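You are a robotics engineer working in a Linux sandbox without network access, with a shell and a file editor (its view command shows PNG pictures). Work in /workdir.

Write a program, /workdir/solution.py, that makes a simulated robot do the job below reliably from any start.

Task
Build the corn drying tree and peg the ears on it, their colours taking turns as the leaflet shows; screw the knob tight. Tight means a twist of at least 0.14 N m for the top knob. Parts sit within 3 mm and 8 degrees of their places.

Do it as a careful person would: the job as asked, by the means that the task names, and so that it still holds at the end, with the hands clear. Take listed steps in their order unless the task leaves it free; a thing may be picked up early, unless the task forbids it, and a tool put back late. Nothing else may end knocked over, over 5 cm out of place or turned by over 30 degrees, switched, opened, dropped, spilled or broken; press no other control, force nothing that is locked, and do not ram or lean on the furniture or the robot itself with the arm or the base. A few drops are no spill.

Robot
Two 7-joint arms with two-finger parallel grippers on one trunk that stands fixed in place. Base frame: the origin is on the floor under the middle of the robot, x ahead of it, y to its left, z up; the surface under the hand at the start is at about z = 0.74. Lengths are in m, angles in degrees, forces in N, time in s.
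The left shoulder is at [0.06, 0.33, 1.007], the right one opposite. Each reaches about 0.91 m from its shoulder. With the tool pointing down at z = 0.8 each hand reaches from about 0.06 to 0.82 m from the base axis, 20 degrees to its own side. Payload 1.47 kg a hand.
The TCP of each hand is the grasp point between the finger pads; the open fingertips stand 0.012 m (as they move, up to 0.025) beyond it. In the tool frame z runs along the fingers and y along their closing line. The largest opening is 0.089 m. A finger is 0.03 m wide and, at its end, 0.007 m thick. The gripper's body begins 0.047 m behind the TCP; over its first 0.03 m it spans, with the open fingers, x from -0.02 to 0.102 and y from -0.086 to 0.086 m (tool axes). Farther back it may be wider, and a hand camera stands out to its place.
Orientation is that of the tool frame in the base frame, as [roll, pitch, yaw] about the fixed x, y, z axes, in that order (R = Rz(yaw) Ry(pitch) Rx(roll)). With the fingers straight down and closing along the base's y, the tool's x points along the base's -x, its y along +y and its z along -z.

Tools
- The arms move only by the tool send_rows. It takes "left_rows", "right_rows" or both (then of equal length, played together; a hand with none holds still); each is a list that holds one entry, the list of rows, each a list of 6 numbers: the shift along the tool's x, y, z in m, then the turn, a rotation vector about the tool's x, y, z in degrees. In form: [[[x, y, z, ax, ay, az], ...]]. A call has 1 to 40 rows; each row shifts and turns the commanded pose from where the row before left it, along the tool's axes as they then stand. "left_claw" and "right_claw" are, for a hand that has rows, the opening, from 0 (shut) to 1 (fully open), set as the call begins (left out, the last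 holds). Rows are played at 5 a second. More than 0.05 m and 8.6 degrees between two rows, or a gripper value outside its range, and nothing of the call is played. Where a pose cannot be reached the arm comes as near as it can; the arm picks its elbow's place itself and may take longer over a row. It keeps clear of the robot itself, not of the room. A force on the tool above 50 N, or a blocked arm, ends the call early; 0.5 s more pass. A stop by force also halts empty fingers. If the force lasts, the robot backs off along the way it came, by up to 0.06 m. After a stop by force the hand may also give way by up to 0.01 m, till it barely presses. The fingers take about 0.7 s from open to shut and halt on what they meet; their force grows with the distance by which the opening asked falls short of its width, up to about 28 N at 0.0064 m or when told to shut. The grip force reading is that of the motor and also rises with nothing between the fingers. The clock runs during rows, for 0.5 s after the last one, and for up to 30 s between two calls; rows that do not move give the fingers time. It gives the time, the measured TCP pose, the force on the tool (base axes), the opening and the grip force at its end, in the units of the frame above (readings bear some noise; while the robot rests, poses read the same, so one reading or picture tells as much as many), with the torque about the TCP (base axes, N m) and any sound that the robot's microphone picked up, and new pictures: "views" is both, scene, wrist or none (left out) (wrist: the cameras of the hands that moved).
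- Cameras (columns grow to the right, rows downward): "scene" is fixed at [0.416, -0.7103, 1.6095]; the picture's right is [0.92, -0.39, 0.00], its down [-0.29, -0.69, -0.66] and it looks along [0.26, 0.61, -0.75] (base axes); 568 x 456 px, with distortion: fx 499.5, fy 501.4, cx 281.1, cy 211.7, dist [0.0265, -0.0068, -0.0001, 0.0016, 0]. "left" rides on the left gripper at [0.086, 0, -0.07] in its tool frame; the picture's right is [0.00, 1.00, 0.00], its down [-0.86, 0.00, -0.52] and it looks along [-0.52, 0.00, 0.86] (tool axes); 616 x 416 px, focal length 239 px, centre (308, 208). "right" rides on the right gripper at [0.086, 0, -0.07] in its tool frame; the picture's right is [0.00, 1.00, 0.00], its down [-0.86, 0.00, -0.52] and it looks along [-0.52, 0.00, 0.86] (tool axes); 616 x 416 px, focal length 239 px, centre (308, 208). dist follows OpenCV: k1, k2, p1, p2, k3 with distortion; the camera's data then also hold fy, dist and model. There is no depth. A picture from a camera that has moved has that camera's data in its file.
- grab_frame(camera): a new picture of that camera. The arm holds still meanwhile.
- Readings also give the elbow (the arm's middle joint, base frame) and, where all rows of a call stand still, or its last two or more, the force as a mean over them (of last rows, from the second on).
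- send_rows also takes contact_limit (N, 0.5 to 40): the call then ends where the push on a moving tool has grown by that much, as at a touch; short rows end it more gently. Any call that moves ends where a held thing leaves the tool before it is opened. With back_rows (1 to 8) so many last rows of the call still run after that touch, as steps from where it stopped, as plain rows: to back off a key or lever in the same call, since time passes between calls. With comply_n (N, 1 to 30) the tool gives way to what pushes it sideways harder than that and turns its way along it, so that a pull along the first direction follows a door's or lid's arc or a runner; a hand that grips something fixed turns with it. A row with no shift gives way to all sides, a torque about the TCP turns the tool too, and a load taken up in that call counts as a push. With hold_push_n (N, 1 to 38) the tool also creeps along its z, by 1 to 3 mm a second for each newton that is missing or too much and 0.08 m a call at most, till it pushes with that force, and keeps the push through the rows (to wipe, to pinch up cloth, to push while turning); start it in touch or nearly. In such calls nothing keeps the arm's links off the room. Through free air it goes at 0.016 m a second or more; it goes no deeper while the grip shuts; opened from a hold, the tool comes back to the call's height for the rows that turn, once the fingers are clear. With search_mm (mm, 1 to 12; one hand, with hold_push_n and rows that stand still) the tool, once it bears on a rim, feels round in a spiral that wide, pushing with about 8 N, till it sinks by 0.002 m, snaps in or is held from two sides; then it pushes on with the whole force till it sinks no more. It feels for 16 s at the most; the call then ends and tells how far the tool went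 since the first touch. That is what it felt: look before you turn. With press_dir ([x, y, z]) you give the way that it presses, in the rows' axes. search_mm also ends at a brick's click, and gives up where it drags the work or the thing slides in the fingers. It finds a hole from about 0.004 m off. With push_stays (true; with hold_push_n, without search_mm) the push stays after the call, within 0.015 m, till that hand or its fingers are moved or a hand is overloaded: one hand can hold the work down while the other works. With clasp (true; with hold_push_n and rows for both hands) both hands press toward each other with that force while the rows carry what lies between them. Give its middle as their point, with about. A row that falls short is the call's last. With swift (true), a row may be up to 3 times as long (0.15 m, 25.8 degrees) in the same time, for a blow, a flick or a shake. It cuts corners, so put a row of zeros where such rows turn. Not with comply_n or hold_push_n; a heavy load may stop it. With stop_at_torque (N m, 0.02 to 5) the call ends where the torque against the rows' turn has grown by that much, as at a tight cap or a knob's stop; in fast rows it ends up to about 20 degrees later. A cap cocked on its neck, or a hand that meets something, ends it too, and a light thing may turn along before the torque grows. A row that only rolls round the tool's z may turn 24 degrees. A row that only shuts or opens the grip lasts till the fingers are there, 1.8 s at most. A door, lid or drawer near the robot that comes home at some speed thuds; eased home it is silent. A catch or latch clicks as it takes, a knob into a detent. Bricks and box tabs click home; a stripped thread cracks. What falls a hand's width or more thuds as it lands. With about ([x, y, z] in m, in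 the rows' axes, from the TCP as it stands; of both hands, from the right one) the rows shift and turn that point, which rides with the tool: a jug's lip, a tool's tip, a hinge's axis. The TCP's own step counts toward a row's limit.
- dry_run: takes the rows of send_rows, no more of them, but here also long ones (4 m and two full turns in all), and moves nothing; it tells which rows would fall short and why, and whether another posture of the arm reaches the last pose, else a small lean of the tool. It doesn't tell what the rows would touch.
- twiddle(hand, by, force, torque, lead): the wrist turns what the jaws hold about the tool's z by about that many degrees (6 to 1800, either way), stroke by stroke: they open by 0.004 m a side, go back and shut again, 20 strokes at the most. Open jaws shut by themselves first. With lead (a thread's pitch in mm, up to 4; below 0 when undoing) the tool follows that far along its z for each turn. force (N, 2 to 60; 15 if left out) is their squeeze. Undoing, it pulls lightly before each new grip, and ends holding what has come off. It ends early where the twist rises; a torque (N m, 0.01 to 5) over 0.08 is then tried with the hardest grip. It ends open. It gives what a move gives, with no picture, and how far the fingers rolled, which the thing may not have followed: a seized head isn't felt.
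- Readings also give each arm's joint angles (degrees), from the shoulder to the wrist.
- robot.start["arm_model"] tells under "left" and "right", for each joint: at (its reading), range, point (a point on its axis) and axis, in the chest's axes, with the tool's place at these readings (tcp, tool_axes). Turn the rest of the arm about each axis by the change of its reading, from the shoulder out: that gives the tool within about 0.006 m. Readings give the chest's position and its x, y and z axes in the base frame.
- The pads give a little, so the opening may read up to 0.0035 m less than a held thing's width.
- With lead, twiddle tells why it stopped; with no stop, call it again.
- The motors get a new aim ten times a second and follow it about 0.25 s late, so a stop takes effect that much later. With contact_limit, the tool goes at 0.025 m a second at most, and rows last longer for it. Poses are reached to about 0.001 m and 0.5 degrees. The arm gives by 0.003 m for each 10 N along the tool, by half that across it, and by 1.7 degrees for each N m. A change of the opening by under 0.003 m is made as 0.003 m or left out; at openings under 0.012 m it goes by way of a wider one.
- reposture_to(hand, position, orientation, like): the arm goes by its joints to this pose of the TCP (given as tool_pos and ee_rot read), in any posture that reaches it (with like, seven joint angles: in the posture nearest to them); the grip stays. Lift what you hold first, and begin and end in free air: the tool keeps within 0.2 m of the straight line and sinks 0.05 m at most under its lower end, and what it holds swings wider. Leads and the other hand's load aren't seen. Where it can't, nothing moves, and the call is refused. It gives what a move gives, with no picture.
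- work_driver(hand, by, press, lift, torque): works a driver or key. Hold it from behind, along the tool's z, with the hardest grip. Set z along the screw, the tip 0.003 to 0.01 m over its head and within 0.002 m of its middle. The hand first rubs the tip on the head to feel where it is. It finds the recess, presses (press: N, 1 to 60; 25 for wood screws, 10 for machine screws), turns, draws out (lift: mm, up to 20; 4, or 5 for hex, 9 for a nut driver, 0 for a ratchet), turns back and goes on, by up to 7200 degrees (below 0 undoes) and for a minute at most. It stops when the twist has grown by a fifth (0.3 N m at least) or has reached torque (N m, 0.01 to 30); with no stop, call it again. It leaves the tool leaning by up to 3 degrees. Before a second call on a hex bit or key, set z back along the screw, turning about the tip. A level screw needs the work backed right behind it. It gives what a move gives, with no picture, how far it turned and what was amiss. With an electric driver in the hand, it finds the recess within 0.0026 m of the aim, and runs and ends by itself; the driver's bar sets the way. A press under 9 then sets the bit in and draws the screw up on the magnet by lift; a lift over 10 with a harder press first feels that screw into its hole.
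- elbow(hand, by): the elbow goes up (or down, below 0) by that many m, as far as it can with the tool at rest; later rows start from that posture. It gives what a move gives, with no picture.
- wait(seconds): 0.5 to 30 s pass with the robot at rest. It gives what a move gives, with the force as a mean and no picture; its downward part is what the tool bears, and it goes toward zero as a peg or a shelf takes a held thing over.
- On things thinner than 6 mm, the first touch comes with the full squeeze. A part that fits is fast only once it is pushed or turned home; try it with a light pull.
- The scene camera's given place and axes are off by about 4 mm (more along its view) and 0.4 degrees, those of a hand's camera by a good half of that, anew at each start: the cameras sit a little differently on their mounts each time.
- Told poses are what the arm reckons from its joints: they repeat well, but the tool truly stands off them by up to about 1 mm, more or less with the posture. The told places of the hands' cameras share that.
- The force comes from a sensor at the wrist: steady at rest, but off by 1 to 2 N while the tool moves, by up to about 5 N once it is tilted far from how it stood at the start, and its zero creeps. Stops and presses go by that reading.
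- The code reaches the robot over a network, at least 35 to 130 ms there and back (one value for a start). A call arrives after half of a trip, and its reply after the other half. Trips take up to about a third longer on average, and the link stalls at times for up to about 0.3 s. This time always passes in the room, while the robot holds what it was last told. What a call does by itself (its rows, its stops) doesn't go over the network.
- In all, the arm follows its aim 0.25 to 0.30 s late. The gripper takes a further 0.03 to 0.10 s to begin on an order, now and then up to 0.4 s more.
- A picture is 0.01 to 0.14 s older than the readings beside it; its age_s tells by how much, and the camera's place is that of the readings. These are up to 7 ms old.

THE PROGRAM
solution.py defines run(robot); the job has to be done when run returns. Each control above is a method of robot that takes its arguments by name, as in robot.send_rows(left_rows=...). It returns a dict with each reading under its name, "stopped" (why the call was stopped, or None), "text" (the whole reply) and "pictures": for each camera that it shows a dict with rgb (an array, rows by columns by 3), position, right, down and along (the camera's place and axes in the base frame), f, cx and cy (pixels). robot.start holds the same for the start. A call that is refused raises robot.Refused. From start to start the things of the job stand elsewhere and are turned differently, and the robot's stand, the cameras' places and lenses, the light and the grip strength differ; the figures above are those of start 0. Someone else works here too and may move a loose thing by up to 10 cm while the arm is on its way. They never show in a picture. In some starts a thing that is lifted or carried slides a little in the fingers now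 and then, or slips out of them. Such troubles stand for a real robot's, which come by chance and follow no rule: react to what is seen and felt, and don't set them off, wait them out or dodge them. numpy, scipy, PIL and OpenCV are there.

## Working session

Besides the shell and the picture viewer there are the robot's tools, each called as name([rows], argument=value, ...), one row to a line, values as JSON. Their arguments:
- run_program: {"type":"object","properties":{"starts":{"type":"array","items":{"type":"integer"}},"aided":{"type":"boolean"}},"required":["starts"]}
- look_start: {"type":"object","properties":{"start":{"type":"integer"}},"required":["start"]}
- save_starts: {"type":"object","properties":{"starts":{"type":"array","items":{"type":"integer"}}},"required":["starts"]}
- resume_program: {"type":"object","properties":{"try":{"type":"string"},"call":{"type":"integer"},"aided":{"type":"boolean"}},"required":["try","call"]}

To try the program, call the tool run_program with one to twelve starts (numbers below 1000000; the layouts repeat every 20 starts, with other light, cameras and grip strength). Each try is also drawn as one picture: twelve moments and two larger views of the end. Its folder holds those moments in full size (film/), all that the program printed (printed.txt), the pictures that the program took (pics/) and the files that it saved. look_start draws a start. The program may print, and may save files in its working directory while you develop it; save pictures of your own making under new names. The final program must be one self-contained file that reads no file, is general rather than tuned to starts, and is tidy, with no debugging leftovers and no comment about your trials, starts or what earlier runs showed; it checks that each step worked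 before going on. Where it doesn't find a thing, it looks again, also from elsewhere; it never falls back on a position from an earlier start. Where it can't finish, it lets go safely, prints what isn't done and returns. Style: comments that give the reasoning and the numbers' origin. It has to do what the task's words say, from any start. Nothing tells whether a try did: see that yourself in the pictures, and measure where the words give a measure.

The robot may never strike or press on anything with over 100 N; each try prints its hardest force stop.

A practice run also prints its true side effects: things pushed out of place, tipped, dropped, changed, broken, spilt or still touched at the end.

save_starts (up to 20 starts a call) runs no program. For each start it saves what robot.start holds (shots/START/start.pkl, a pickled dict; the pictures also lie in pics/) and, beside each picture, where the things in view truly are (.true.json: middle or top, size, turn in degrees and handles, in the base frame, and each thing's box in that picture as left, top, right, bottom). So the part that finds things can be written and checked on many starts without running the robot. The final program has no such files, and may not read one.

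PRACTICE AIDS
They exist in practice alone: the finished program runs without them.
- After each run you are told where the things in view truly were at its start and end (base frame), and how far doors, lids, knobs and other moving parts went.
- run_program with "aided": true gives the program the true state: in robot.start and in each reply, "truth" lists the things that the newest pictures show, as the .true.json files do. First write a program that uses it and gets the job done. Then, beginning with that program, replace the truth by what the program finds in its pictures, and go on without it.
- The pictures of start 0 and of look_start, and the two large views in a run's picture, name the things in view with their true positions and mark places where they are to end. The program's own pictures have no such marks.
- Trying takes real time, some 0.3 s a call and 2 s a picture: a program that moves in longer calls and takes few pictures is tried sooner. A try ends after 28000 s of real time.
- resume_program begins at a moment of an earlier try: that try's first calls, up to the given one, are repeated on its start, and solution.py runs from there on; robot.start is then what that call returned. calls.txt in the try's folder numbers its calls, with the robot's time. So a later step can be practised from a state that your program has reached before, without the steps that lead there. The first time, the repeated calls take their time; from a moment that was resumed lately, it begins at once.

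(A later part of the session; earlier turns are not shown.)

```bash
cd /workdir && wc -l src/*.py && cat build.sh && cat src/10_head.py src/40_arm.py
```

```text
  230 src/10_head.py
  232 src/20_view.py
  188 src/30_find.py
  173 src/40_arm.py
  150 src/50_plan.py
  180 src/60_scene.py
  324 src/70_job.py
 1477 total
#!/bin/sh
# ./build.sh [final]
cat src/*.py > lib_dev.py
if [ "$1" = final ]; then cat src/*.py > solution.py; else cat src/*.py $1 dev/hook.py > solution.py; fi
python3 -m py_compile solution.py && wc -l solution.py
"""Builds the corn drying tree and pegs the ears on it, in the leaflet's order.

Leaflet: foot, short spacer, large wheel, 4 yellow and 4 red ears in turn, long
spacer, small wheel, washer, knob, 3 purple and 3 cream ears in turn.

One hand works at a time, whichever has the easier reach. Things are found by laying
their known outlines over the hand cameras' pictures. Each is looked at again just
before it is taken, in the fingers, and after it is let go, and is felt into its
seat. After any mishap the whole table is looked over afresh.
Lengths are in m and angles in degrees, in the base frame unless said otherwise.
"""
import itertools
from collections import Counter
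from dataclasses import dataclass, field, replace
from functools import partial

import cv2
import numpy as np
from scipy.spatial import KDTree
from scipy.spatial.transform import Rotation

MM = 0.001
UP = np.array([0.0, 0.0, 1.0])

# ---------------------------------------------------------------------------
# The kit. Sizes are measured from calibrated hand camera pictures.
# ---------------------------------------------------------------------------
TABLE = 0.74                    # from the robot's description
TRAY = 4 * MM                   # a tray's floor over the table
# Turned shapes as (height, radius) in mm. A wheel's entry is its hub.
PROFILES = {kind: np.array(points) * MM for kind, points in {
    "ear": [(0, 11.8), (3, 13.3), (8, 14.6), (14, 15.1), (22, 15.25), (32, 14.9),
            (42, 13.8), (50, 12.2), (57, 9.8), (63.5, 6.2)],
    "short spacer": [(0, 12.8), (20, 12.8)],
    "long spacer": [(0, 12.75), (60, 12.75)],
    "washer": [(0, 11.7), (10, 11.7)],
    "knob": [(0, 8.2), (8.5, 14.6), (19.5, 14.6), (24.2, 10)],
    "large wheel": [(0, 16), (26, 16)],
    "small wheel": [(0, 16), (26, 16)],
    "foot": [(0, 85), (8, 85)],
    "rod": [(17, 3.9), (171, 3.9), (174, 2.6)],
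    "peg": [(0, 3), (16, 3), (20, 1.2)],
}.items()}
WHEELS = {"large wheel": (8, 98 * MM), "small wheel": (6, 58 * MM)}  # pegs, their circle
BORE_RADIUS = 4.5 * MM         # under a chamfer 1 mm deep
PAD_HEIGHT, PAD_RADIUS, PEG_LENGTH, SPOKE_HALF_WIDTH = 8 * MM, 11 * MM, 20 * MM, 3.6 * MM
# Each part's underside over the table once stacked: the foot rises to 17 mm at
# the rod, and the parts' heights add up from there.
SEATS = {"short spacer": 17 * MM, "large wheel": 37 * MM, "long spacer": 63 * MM,
         "small wheel": 123 * MM, "washer": 149 * MM, "knob": 159 * MM}
ROD_TOP = TABLE + 174 * MM
THREAD_PITCH = 1.25             # mm, that of an M8 rod
THREAD_LENGTH = 7.5 * MM        # the knob stands so far over its seat before it is turned
UPRIGHT = 12.0                  # a thing that leans more than this has fallen over
EAR_COLOURS = {"large wheel": ("yellow", "red"), "small wheel": ("purple", "cream")}
# Tones as (lightness, redness, yellowness), see View: that of the table's wood, and
# each thing's difference from it with the spread that light and shade give it.
WOOD_TONE = np.array([4.96, 0.64, 0.64], np.float32)
TONES = {"red ear": ((-0.7, 0.9, -0.28), (0.5, 0.35, 0.2)),
         "yellow ear": ((-0.1, 0.06, 0.88), (0.5, 0.18, 0.3)),
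         "purple ear": ((-0.87, -0.16, -1.0), (0.5, 0.2, 0.22)),
         "cream ear": ((0.05, -0.35, -0.15), (0.5, 0.12, 0.12)),
         "short spacer": ((-0.6, -0.1, -0.24), (0.5, 0.15, 0.14)),
         "long spacer": ((-0.7, -0.08, -0.2), (0.5, 0.15, 0.14)),
         "washer": ((-0.1, -0.15, 0.6), (0.7, 0.28, 0.42)),
         "knob": ((-0.7, -0.48, -0.51), (0.5, 0.12, 0.12)),
         "foot": ((-0.55, -0.46, -0.52), (0.5, 0.12, 0.12)),
         "large wheel": ((0.1, -0.12, -0.05), (0.6, 0.15, 0.15)),
         "small wheel": ((0.1, -0.12, -0.05), (0.6, 0.15, 0.15))}
SEEN = 0.33                     # support from which a match counts; chance gives about 0.2
FOUND = 0.5                     # share of a thing's edges that a true fit finds at the least

# ---------------------------------------------------------------------------
# The hand, in the tool frame (from the robot's description and its pictures).
# ---------------------------------------------------------------------------
FULL_OPENING = 0.0888
CAMERA_PLACE = np.array([0.0858, 0.0, -0.0707])
CAMERA_AXES = np.array([[0, 1, 0], [-0.856, 0, -0.517], [-0.517, 0, 0.856]]).T


class Trouble(Exception):
    """A step did not work out; it may be tried again after a fresh look."""


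def unit(vector):
    return vector / np.maximum(np.linalg.norm(vector, axis=-1, keepdims=True), 1e-12)


def level(angle):
    """Level unit vector(s) at the given angle(s) from the base's x."""
    angle = np.radians(angle)
    return np.stack([np.cos(angle), np.sin(angle), np.zeros_like(angle)], axis=-1)


def bearing(vector):
    return float(np.degrees(np.arctan2(vector[1], vector[0])))


def wrap(angle, period=360.0):
    return (angle + period / 2) % period - period / 2


def turn(rotation_vector):
    return Rotation.from_rotvec(rotation_vector, degrees=True).as_matrix()


def at_height(point, z):
    return np.array([point[0], point[1], z])


def apart(a, b):
    """Distance seen from above."""
    return float(np.hypot(a[0] - b[0], a[1] - b[1]))


def grid(centre, radius, step):
    """Points that cover a level disc."""
    steps = np.arange(-(radius // step), radius // step + 1) * step
    offsets = np.stack(np.meshgrid(steps, steps, [0.0]), axis=-1).reshape(-1, 3)
    return centre + offsets[np.linalg.norm(offsets, axis=1) <= radius]


def ring(centre, axis, radius, count):
    first = unit(np.cross(axis, [0.3, 0.9, 0.1]))
    angles = np.arange(count) * 2 * np.pi / count
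    return centre + radius * (np.outer(np.cos(angles), first)
                              + np.outer(np.sin(angles), np.cross(axis, first)))


def tool_axes(heading, tilt):
    """Tool frame with a level closing line. The camera stands out toward `heading`;
    a positive `tilt` points the fingers that way and brings the camera over them."""
    ahead, (cosine, sine, _) = level(heading), level(tilt)
    return np.array([cosine * ahead + sine * UP, level(heading - 90), sine * ahead - cosine * UP]).T


def finger_advance(opening):
    """The fingers swing on 55 mm links, so they stand farther out as they close."""
    sideways = 35.5 * MM - (FULL_OPENING - opening) / 2
    return np.sqrt((55 * MM) ** 2 - sideways ** 2) - 42 * MM


def finger_drop(tilt):
    """Lowest finger corner under the TCP: tips 25 mm beyond it, 30 mm wide."""
    tilt = np.radians(tilt)
    return 25 * MM * np.cos(tilt) + 15 * MM * abs(np.sin(tilt))


def hand_boxes(opening):
    """The hand as boxes [box, low or high, xyz]; the first two are the fingers."""
    y, z = opening / 2 / MM, finger_advance(opening) / MM
    paired = [((-15.5, y, z - 30), (15.5, y + 9, z + 12)),      # finger
              ((-19, y - 1, -55), (19, y + 14, z - 29)),        # its pivot
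              ((-8, y + 14, -55), (8, y + 24, z - 33)),         # outer link, as steps
              ((-8, y + 24, -60), (8, y + 35, z - 40)),
              ((-8, y + 35, -80), (8, y + 50, z - 47))]
    boxes = []
    for low, high in paired:
        boxes += [(low, high), ((low[0], -high[1], low[2]), (high[0], -low[1], high[2]))]
    boxes += [((-28, -54, -150), (28, 54, -46)),                # housing
              ((-62, -20, -135), (-28, 20, -72)),               # box on its back
              ((70, -18, -102), (113, 18, -56)),                # camera
              ((28, -8, -150), (80, 8, -88)),                   # camera strut
              ((-50, -50, -260), (50, 50, -150))]               # wrist
    return np.array(boxes) * MM


@dataclass(eq=False)
class Thing:
    """A part and its pose: `base` is the middle of its underside, `axis` its own up."""
    kind: str
    base: np.ndarray
    axis: np.ndarray = field(default_factory=UP.copy)
    yaw: float = 0.0            # bearing of a wheel's first spoke
    colour: str = ""            # of an ear
    score: float = 0.0          # how well the pictures bear it out, 0 to 1

    @property
    def name(self):
        return f"{self.colour} {self.kind}".strip()

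    @property
    def height(self):
        return PROFILES[self.kind][-1, 0]

    @property
    def radius(self):
        return PROFILES[self.kind][:, 1].max()

    @property
    def middle(self):
        return self.base + self.axis * self.height / 2

    @property
    def lean(self):
        return float(np.degrees(np.arccos(np.clip(self.axis[2], -1, 1))))

    def spokes(self):
        """A wheel's spoke directions."""
        count = WHEELS[self.kind][0]
        flat = level(self.yaw + np.arange(count) * 360 / count)
        return unit(flat - np.outer(flat @ self.axis, self.axis))

    def pads(self):
        """Where ears stand on a wheel."""
        return self.base + PAD_HEIGHT * self.axis + WHEELS[self.kind][1] * self.spokes()

    def moved(self, shift, rotation=np.eye(3), about=None):
        about = self.base if about is None else about
        return replace(self, base=about + shift + rotation @ (self.base - about),
                       axis=rotation @ self.axis, yaw=bearing(rotation @ level(self.yaw)))

    def surface(self):
        """Points on the thing, for keeping the hand clear of it."""
        heights, radii = PROFILES[self.kind].T
        if self.lean > UPRIGHT:
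            along = np.linspace(heights[0], heights[-1], 2 + int(self.height / (9 * MM)))
        else:       # what lies under the widest ring is out of harm's way
            along = heights[np.flatnonzero(radii == radii.max())[-1]:]
        rings = [(self.base + height * self.axis, np.interp(height, heights, radii))
                 for height in along]
        if self.kind == "foot":
            rings.append((self.base + SEATS["short spacer"] * UP, self.radius / 2))
        if self.kind in WHEELS:
            for pad in self.pads():
                rings += [(pad, PAD_RADIUS), (pad + PEG_LENGTH * self.axis, 3 * MM)]
        return np.vstack([ring(centre, self.axis, radius, 4 + int(radius / (1.8 * MM)))
                          for centre, radius in rings])


# ---------------------------------------------------------------------------
# Arms
# ---------------------------------------------------------------------------
# Link lengths from robot.start["arm_model"]: shoulder to elbow, elbow to wrist,
# and the wrist's distance from the tool's axis and behind the TCP.
UPPER_ARM, FOREARM, WRIST_ASIDE, WRIST_BEHIND = 0.2977, 0.3512, 0.076, 0.247
STILL = [0.0] * 6


class Arm:
    """One arm with its hand and camera. Poses are (place, heading, tilt)."""

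    def __init__(self, robot, side):
        self.robot, self.side = robot, side
        self.sign = 1 if side == "left" else -1
        self.shoulder = (np.array(robot.start["chest position"])
                         + robot.start["arm_model"][side]["point"][0])
        self.mount = np.zeros(3)
        self.bias = np.zeros(3)     # from the told TCP to the one that the pictures go by
        self.view = self.load = None
        self._read(robot.start)
        calibrate(self.view)
        self.aim, self.aim_axes = self.place, self.axes

    def _read(self, reply):
        told = np.array(reply[f"{self.side}_tool_pos"])
        self.reply = reply
        self.axes = Rotation.from_euler("xyz", reply[f"{self.side}_ee_rot"], degrees=True).as_matrix()
        self.force = np.array(reply[f"{self.side}_force"])
        self.torque = np.array(reply[f"{self.side}_torque"])
        self.opening = reply[f"{self.side}_gripper_width"]
        self.joints = np.array(reply[f"{self.side}_joint angles"])
        if self.side in reply["pictures"]:
            self.view = View(reply["pictures"][self.side], self.opening, self.mount)
            self.bias = self.view.tool_place - told
        self.place = told + self.bias
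        self.tilt = float(np.degrees(np.arctan2(self.axes[2, 0], -self.axes[2, 2])))
        # The last joint tells which full turn the heading is in, so that later
        # turns go the way round on which that joint has room.
        rough = self.outward(self.place) + self.sign * self.joints[6]
        self.heading = rough + wrap(bearing(self.axes[:, 1]) + 90 - rough)

    def outward(self, place):
        return bearing(place - self.shoulder)

    def posture(self, place, heading, tilt):
        """With the elbow up: the wrist's distance from the shoulder, its bend, and
        the last joint's turn from its middle."""
        axes = tool_axes(heading, tilt)
        fingers = axes[:, 2]
        forearm = level(self.outward(place))
        for _ in range(4):
            aside = unit(forearm - (forearm @ fingers) * fingers)
            wrist = place - WRIST_BEHIND * fingers - WRIST_ASIDE * aside - self.shoulder
            span = np.linalg.norm(wrist)
            cosine = (span ** 2 + FOREARM ** 2 - UPPER_ARM ** 2) / (2 * span * FOREARM)
            # The forearm's roll axis lies 0.222 rad under the line from elbow to wrist.
            pitch = np.arcsin(wrist[2] / span) - np.arccos(min(cosine, 1.0)) - 0.222
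            forearm = np.cos(pitch) * level(bearing(wrist)) + np.sin(pitch) * UP
        return (span, np.degrees(np.arccos(np.clip(forearm @ fingers, -1, 1))),
                bearing(aside @ axes))

    def reaches(self, place, heading, tilt):
        """The arm stretches to 0.649 m, the last joint turns 175 degrees either way,
        and a wrist that passes through straight may come out flipped."""
        span, bend, roll = self.posture(place, heading, tilt)
        return 0.17 < span < 0.636 and bend > 20 and abs(roll) < 150

    def play(self, rows, opening=None, look=False, **options):
        """Plays rows; returns whether they ran to their end."""
        stopped = None
        for first in range(0, len(rows), 40):
            batch = [[float(value) for value in row] for row in rows[first:first + 40]]
            call = {f"{self.side}_rows": [batch], **options}
            if opening is not None:
                call[f"{self.side}_claw"] = float(np.clip(opening / FULL_OPENING, 0, 1))
            if look and first + 40 >= len(rows):
                call["views"] = "wrist"
            self._read(self.robot.send_rows(**call))
            for row in batch:
                self.aim = self.aim + self.aim_axes @ row[:3]
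                self.aim_axes = self.aim_axes @ turn(row[3:])
            stopped = self.reply["stopped"]
            if stopped:
                break
        # Rows count from the commanded pose, which the tool misses by some 0.4 mm
        # at random. So the reckoned aim is only eased toward the reading, unless
        # the robot has set it anew at a stop.
        miss = Rotation.from_matrix(self.axes @ self.aim_axes.T).as_rotvec(degrees=True)
        short = np.linalg.norm(self.place - self.aim) > 4 * MM or np.linalg.norm(miss) > 2.5
        share = 1.0 if stopped or short else 0.3
        self.aim = self.aim + share * (self.place - self.aim)
        self.aim_axes = turn(share * miss) @ self.aim_axes
        return not (stopped or short)

    def rows_through(self, poses, step):
        """Straight legs through the poses, with a pause at each corner so that the
        lagging arm doesn't cut it."""
        rows, place, axes = [], self.aim, self.aim_axes
        start = np.r_[place, self.heading, self.tilt]
        for pose in poses:
            end = np.r_[pose]
            count = 1 + int(max(np.linalg.norm((end - start)[:3]) / step,
                                np.linalg.norm((end - start)[3:]) / 7.8))
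            if rows and count > 1:
                rows.append(STILL)
            for values in np.linspace(start, end, count + 1)[1:]:
                next_axes = tool_axes(*values[3:])
                rows.append([*(values[:3] - place) @ axes,
                             *Rotation.from_matrix(axes.T @ next_axes).as_rotvec(degrees=True)])
                place, axes = values[:3], next_axes
            start = end
        return rows

    def move(self, *poses, step=0.04, **options):
        """Goes through free air. A miss is made good once: a load may have left the
        commanded pose elsewhere than reckoned."""
        for way in (poses, poses[-1:]):
            if self.play(self.rows_through(way, step) + [STILL], **options):
                return
            if self.reply["stopped"]:
                raise Trouble(f"the {self.side} hand was stopped: {self.reply['stopped']}")
        raise Trouble(f"the {self.side} hand fell short of its aim")

    def feel(self, *poses, limit):
        """Goes slowly and stops at a push of `limit` N; returns whether it got there."""
        return self.play(self.rows_through(poses, 5 * MM), contact_limit=limit)

    def shifted(self, shift):
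        return self.aim + shift, self.heading, self.tilt

    def set_opening(self, opening, look=False):
        self.play([STILL], opening, look)

    def command(self, control, **arguments):
        """One of the robot's own routines, after which rows count from where it ended."""
        self._read(getattr(self.robot, control)(hand=self.side, **arguments))
        self.aim, self.aim_axes = self.place, self.axes

    def keep_elbow_up(self):
        """Left to itself the elbow wanders sideways, toward the wall or over the table."""
        pitch, roll = np.radians(self.joints[1:3])
        if abs(np.sin(pitch) * np.sin(roll)) > 0.35:    # its hinge is 20 degrees off level
            self.command("elbow", by=0.25)

    def check_grip(self):
        if self.opening < self.load.thing.radius:
            raise Trouble(f"the {self.load.thing.name} slipped out of the fingers")

    def find_load(self):
        """Finds in the last picture how the thing sits in the fingers now."""
        self.check_grip()
        held = follow(self.load.at(self.view.tool_place, self.view.tool_axes), self.view)
        if held.score > FOUND:
            self.load = Load(held, self.view.tool_place, self.view.tool_axes)
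        return held

    def lower(self, target, pose):
        """Feels the load down its pin to the pose; returns whether it got there."""
        axis, (place, heading, tilt) = target.seat.axis, pose
        home = self.load.pose_for(target.seat, heading)[0]
        over_pin = self.feel((home + (target.pin + 7 * MM) * axis, heading, tilt), limit=4)
        # Aim past the seat, to feel it: a loose wheel first tips by up to 10 mm.
        past = 0 if place[2] > home[2] + MM else 12 * MM
        for limit in (3, 5, 7) * over_pin:      # each stop lets the bore's chamfer shift the hand
            self.feel(self.shifted(-((self.aim - place) @ axis + past) * axis), limit=limit)
            self.check_grip()
            if (self.place - place) @ axis < 4 * MM:
                return True
        self.check_grip()
        return False
```

```bash
cd /workdir && cat src/50_plan.py src/60_scene.py
```

```text
# ---------------------------------------------------------------------------
# Choosing grips and ways
# ---------------------------------------------------------------------------
OVER_ALL = TABLE + 80 * MM      # clears whatever stands loose on the table or a tray
# Fingertips over an upright thing's underside: over the ear tray's 10 mm pegs, a
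# wheel's spokes, and the tray's rim where the thing is tall enough.
TIP_HEIGHTS = {"ear": 13 * MM, "short spacer": 3.5 * MM, "long spacer": 32 * MM, "washer": 1.5 * MM,
               "knob": 7.5 * MM, "large wheel": 10 * MM, "small wheel": 10 * MM}
# A tilt adds reach. At 40 degrees the rod passes in front of the palm, so that a part
# can be led far down it. A lying thing is stood up by a quarter turn of the tilt.
TILTS, TILTS_LYING = (0, 12, 24, 40), range(-30, 61, 10)


@dataclass
class Load:
    """A thing in the fingers, as it stood with the tool at `place` and `axes`."""
    thing: Thing
    place: np.ndarray
    axes: np.ndarray

    def at(self, place, axes):
        return self.thing.moved(place - self.place, axes @ self.axes.T, self.place)

    def pose_for(self, seat, heading):
        """The tool pose that brings the thing into the seat."""
        x, _, z = self.thing.axis @ self.axes
        tilt = bearing([-z, x]) - bearing([seat.axis[2], seat.axis @ level(heading)])
        offset = (self.thing.base - self.place) @ self.axes
        return seat.base - tool_axes(heading, tilt) @ offset, heading, tilt


@dataclass
class Target:
    """Where a thing is to go: its `seat`, and the length of rod or peg above that."""
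    seat: Thing
    pin: float = 0.0

    @property
    def on_rod(self):
        return self.pin > 0 and self.seat.kind != "ear"

    def choice(self, load, heading):
        """For `easiest`: a cost, the pose from which the camera sees the pin's tip, and
        the pose to let go in. Where the rod would meet the hand, a part has to slide
        the rest of its way, and that is the cost."""
        place, *attitude = load.pose_for(self.seat, heading)
        over, early = 75 * MM, 0.0
        if self.on_rod:
            tip = ring(at_height(self.seat.base, ROD_TOP), UP, 4 * MM, 8)
            over = self.pin + 28 * MM
            early = lift_needed((place, *attitude), opening_for(self.seat), tip, 3 * MM)
        return early / (10 * MM), (place + over * UP, *attitude), (place + early * UP, *attitude)


def opening_for(thing):
    """No wider than need be: the small parts' tray is only 54 mm wide inside."""
    return 2 * thing.radius + 10 * MM


def lift_needed(pose, opening, points, margin, load=None):
    """How far the hand and its load would have to rise to be over all the points
    that lie under them, or within `margin` of that. 0 if they are clear."""
    place, axes = pose[0], tool_axes(*pose[1:])
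    lift = 0.0
    if load:
        held = load.at(place, axes)
        own = held.surface()
        under = (np.hypot(*(points - held.middle).T[:2])
                 < np.hypot(*(own - held.middle).T[:2]).max() + margin)
        lift = (np.max(points[under, 2] + margin, initial=OVER_ALL)
                - min(held.base[2], own[:, 2].min()))
    points = (points - place) @ axes
    points = points[(np.abs(points[:, 1]) < 0.11) & (np.abs(points[:, 0]) < 0.25)]
    # Where the plumb line through each point enters and leaves each box of the hand.
    faces = ((hand_boxes(opening) + [[-margin], [margin]])[:, :, :, None] - points.T)
    faces /= axes[2][:, None] + 1e-9
    enters, leaves = faces.min(axis=1).max(axis=1), faces.max(axis=1).min(axis=1)
    return max(lift, np.max(-enters[enters < leaves], initial=0.0))


def easiest(arm, choices, opening, points):
    """Of (extra cost, high pose, low pose), the choice with the most room for the hand
    and the easiest posture, as (cost, high pose, low pose); None if there is none."""
    possible = []
    for extra, high, low in choices:
        if arm.reaches(*low) and arm.reaches(*high):
            span, bend, roll = arm.posture(*high)
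            strain = (roll / 110) ** 2 + max(span - 0.6, 0) / 0.04 + max(35 - bend, 0) / 20
            possible.append((extra + strain + abs(low[2]) / 100, high, low))
    chosen = None
    for cost, high, low in sorted(possible, key=lambda choice: choice[0]):
        for margin in (12 * MM, 8 * MM, 5 * MM, 3 * MM, 1.5 * MM):
            total = cost + 6 * MM / margin
            if chosen and total >= chosen[0]:
                break
            if lift_needed(low, opening, points, margin) <= 0:
                chosen = total, high, low
    return chosen


def headings_at(arm, place, step, first=0.0):
    """Headings `first` + n * `step`, within the full turn that the wrist has there."""
    outward = arm.outward(place)
    return outward + wrap(first + np.arange(0, 360, step) - outward)


def grasps(arm, thing, tilt):
    """Ways to take the thing with that tilt, for `easiest`."""
    if thing.lean > UPRIGHT:    # across its middle, the camera toward its underside
        tips = thing.middle[2] - thing.radius + 4 * MM
        headings = headings_at(arm, thing.middle, 180, bearing(thing.axis))
    else:                       # a hub has twelve flats, the first 15 degrees off a spoke
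        tips = thing.base[2] + TIP_HEIGHTS[thing.kind]
        step = {"small wheel": 30, "large wheel": 15}.get(thing.kind, 10)
        headings = headings_at(arm, thing.middle, step, thing.yaw + 15)
    # The thing is to lie against the middle of the pads, 8 mm beyond the TCP.
    return [(0.0, *((at_height(thing.middle - 8 * MM * tool_axes(heading, tilt)[:, 2],
                               z + finger_drop(tilt)), heading, tilt)
                    for z in (max(OVER_ALL, tips + 63 * MM), tips))) for heading in headings]


def placing(arm, load, target, points):
    """The easiest way to bring the load to the target."""
    seat, step, first = target.seat, 10, 0.0
    if seat.kind == "small wheel" and target.on_rod:
        # The leaflet lines a spoke up with a yellow ear's; that recurs every 30 degrees.
        step, first = 30, bearing(load.axes[:, 1]) + 90 + seat.yaw - load.thing.yaw
    if target.pin:      # the hand is meant to come close to the pin and what is under it
        points = points[np.hypot(*(points - seat.base).T[:2]) > 20 * MM]
    choices = [target.choice(load, heading) for heading in headings_at(arm, seat.base, step, first)]
    return easiest(arm, choices, opening_for(seat), points)


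def way_over(start, end, opening, points, load):
    """The lowest way between two poses that keeps 12 mm from all the points."""
    start, end = np.r_[start], np.r_[end]
    count = 2 + int(max(apart(start, end) / (10 * MM), np.linalg.norm((end - start)[3:]) / 5))
    way = np.linspace(start, end, count)
    corners = []
    for index, values in enumerate(way):
        values[2] = max(values[2], OVER_ALL + finger_drop(values[4]))
        values[2] += lift_needed((values[:3], *values[3:]), opening, points, 12 * MM, load)
        # Like a string drawn over the heights: corners that lie under it drop out.
        while len(corners) > 1 and way[corners[-1], 2] < 0.5 * MM + np.interp(
                corners[-1], [corners[-2], index], way[[corners[-2], index], 2]):
            corners.pop()
        corners.append(index)
    return [(values[:3], *values[3:]) for values in (*way[corners], end)]


# ---------------------------------------------------------------------------
# What is known of the tree and the table
# ---------------------------------------------------------------------------
# The leaflet's steps as (part, None) or (wheel, peg). The large wheel is loose while
# it is filled and tips under a one-sided load, so its ears go on in opposite pairs.
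STEPS = [("short spacer", None), ("large wheel", None),
         *(("large wheel", peg) for peg in (0, 4, 2, 6, 1, 5, 3, 7)),
         ("long spacer", None), ("small wheel", None), ("washer", None), ("knob", None),
         *(("small wheel", peg) for peg in (0, 2, 4, 1, 3, 5))]
MIDDLE, SEARCH_RADIUS = np.array([0.6, 0.0, TABLE]), 0.7    # all that the arms can reach
SEARCH_STEP = 2.5 * MM          # under 2 pixels, seen from a viewpoint


def name_of(step):
    kind, peg = step
    return kind if peg is None else f"{EAR_COLOURS[kind][peg % 2]} ear"


class Tree:
    """The foot, and what has been put on it."""

    def __init__(self, foot):
        self.foot, self.wheels, self.done = foot, {}, []
        self.knob_gap = THREAD_LENGTH

    def target(self, step):
        kind, peg = step
        if peg is not None:
            wheel = self.target((kind, None)).seat
            colour = EAR_COLOURS[kind][peg % 2]
            return Target(Thing("ear", wheel.pads()[peg], wheel.axis, colour=colour), PEG_LENGTH)
        height = TABLE + SEATS[kind] + self.knob_gap * (kind == "knob")
        seat = Thing(kind, at_height(self.foot.base, height),
                     yaw=self.wheels.get("large wheel", self.foot).yaw)
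        return Target(self.wheels.get(kind, seat), ROD_TOP - height)

    def stacked(self):
        return [self.target(step).seat for step in self.done]

    def things(self):
        return [self.foot, replace(self.foot, kind="rod"), *self.stacked()]

    def riders(self, wheel):
        """The ears and bare pegs of a wheel in that pose."""
        return [Thing("ear", pad, wheel.axis, colour=EAR_COLOURS[wheel.kind][peg % 2])
                if (wheel.kind, peg) in self.done else Thing("peg", pad, wheel.axis)
                for peg, pad in enumerate(wheel.pads())]

    def shift_to(self, place):
        shift = at_height(place - self.foot.base, 0)
        self.foot = self.foot.moved(shift)
        self.wheels = {kind: wheel.moved(shift) for kind, wheel in self.wheels.items()}

    def track(self, views, others):
        """Refits the tree by its top wheel or its foot; False if it isn't there."""
        if not self.wheels:
            fit = settle(self.foot, views, [*others, *self.stacked()], shift=(3, 3, 0))
        else:
            wheel = list(self.wheels.values())[-1]
            wheel = replace(wheel, base=at_height(wheel.base, TABLE + SEATS[wheel.kind]))
            fit = settle(wheel, views, [*others, *self.things()], self.riders(wheel),
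                         shift=(1.5, 1.5, 0.3), lean=2, reaches=(7, 5, 3, 2, 2))
        if fit.score < FOUND:
            return False
        self.shift_to(fit.middle)
        if self.wheels:
            self.wheels[fit.kind] = fit
        return True

    def locate(self, views, others):
        """Like `track`, but also finds a tree that someone has moved or turned."""
        views = [view for view in views if view.overlooks(self.foot.base)] or views
        if self.track(views, others):
            return True
        spots = grid(self.foot.base, 0.16, SEARCH_STEP)
        for foot in find(resting("foot"), views, spots, others)[:1]:
            self.shift_to(foot.base)
        masks = [sight_of(self.foot, view, others) for view in views]

        def rating(wheel, spin):
            wheel = replace(wheel, yaw=wheel.yaw + spin)
            ears = [rider for rider in self.riders(wheel) if rider.kind == "ear"]
            return sum(support(thing, views, masks)[0] for thing in (wheel, *ears)) - abs(spin) / 2000

        for kind, wheel in self.wheels.items():
            _, spin = max((rating(wheel, spin), spin) for spin in range(-180, 180, 3))
            self.wheels[kind] = replace(wheel, yaw=wheel.yaw + spin)
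        return self.track(views, others)

    def confirm(self, step, views):
        """Counts the step as done if the pictures show its thing in its seat."""
        seat, others = self.target(step).seat, self.stacked()
        views = [view for view in views if view.overlooks(seat.base)] or views
        if seat.kind in WHEELS:
            masks = [sight_of(seat, view, others) for view in views]
            seat = max((replace(seat, yaw=model.yaw) for model in resting(seat.kind)),
                       key=lambda wheel: support(wheel, views, masks)[0])
        fit = settle(seat, views, others, shift=(1.5, 1.5, 1), lean=2)
        if borne_out(fit, views, others) and np.linalg.norm(fit.middle - seat.middle) < 4 * MM:
            self.done.append(step)
            if seat.kind in WHEELS:
                self.wheels[seat.kind] = fit
        return step in self.done

    def find_knob(self, view):
        """Finds how far down its thread the knob is."""
        home = Thing("knob", at_height(self.foot.base, TABLE + SEATS["knob"]))
        knob = best(settle(home.moved(gap * UP), [view], shift=(0.7, 0.7, 2), reaches=(4, 3, 2, 2))
                    for gap in np.linspace(0, THREAD_LENGTH, 4))
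        if not borne_out(knob, [view], []):
            raise Trouble("the knob is not seen on the rod")
        self.knob_gap = knob.base[2] - home.base[2]
        return knob


class Table:
    """The table's top, what stands around it, and the things still loose on it."""

    def __init__(self):
        self.loose = []
        self.spots = grid(MIDDLE, SEARCH_RADIUS, SEARCH_STEP)   # where things are looked for
        self.scenery = np.zeros((0, 3))
        self.covered = None         # the spots that are not bare wood, but for the foot's
        self.homes = []             # flat places on the trays

    def find_edges(self, views):
        """The top ends where the wood does: at its front edge, and at the wall on the left."""
        spots = grid(MIDDLE, SEARCH_RADIUS, SEARCH_STEP)
        wood, seen = wood_votes(views, [view.clear for view in views], spots)
        top = spots[wood > 0.3 * seen]
        if len(top) < 1000:
            return
        front = np.percentile(top[:, 0], 3) - 25 * MM   # specks of the floor look like wood too
        wall = np.percentile(top[:, 1], 99.7)
        self.spots = spots[(spots[:, 0] > front) & (spots[:, 1] < wall)]
        if seen[spots[:, 1] > wall + 30 * MM].any():
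            self.scenery = np.array([(x, wall, TABLE + 0.3) for x in np.arange(0.2, 1, 0.02)])

    def take_stock(self, views, tree):
        """Lists the loose things; returns whether all are there."""
        wanted = Counter(name_of(step) for step in STEPS if step not in tree.done)
        matches, doubtful = [], wanted
        for lying in (False, True):     # only what isn't clearly seen standing is sought lying
            for name in doubtful:
                matches += find(resting(name, lying), views, self.spots, tree.things())
            matches = distinct(matches)
            doubtful = wanted - Counter(match.name for match in matches if match.score > 0.5)
        stock = [match for name, count in wanted.items()
                 for match in [match for match in matches if match.name == name][:count]]
        fits = [place_exactly(thing, views, stock + tree.things()) for thing in stock]
        self.loose = [fit for fit in fits if fit.score > FOUND]
        return len(self.loose) == wanted.total()

    def chart(self, views, foot):
        """Notes what stays where it is: the trays and the leaflet."""
        spots = grid(MIDDLE, SEARCH_RADIUS, 5 * MM)
        wood, seen = wood_votes(views, [view.clear for view in views], spots)
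        beside_foot = np.hypot(*(spots - foot.base).T[:2]) > foot.radius + 9 * MM
        self.covered = KDTree(spots[(wood <= 0.3 * seen) & beside_foot, :2])
        self.homes = [thing for thing in self.loose if thing.kind != "ear"]
        # The leaflet leans back on its stand, from 0.12 m behind the farther wheel on.
        wheels = [thing.base for thing in self.homes if thing.kind in WHEELS]
        for x, y, _ in sorted(wheels, key=lambda base: base[0])[-1:]:
            leaflet = np.array([(x + 0.11 + rise / 2, y + aside, TABLE + rise)
                                for rise in np.arange(0.02, 0.25, 0.03)
                                for aside in np.arange(-0.24, 0.34, 0.03)])
            self.scenery = np.vstack([self.scenery, leaflet])
            self.spots = self.spots[(self.spots[:, 0] < x + 0.15) | (self.spots[:, 1] > y + 0.34)]

    def free_spots(self, thing, points):
        """Flat places to stand the thing on, with room for the fingers around them."""
        spots = [home.base for home in self.homes
                 if thing.kind not in WHEELS or home.kind == thing.kind]
        if thing.kind not in WHEELS:
            spots += [spot for spot in grid(MIDDLE, 0.45, 25 * MM)
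                      if self.covered.query(spot[:2])[0] > 30 * MM]
        room = KDTree(points[:, :2])
        return [spot for spot in spots if room.query(spot[:2])[0] > 38 * MM]
```

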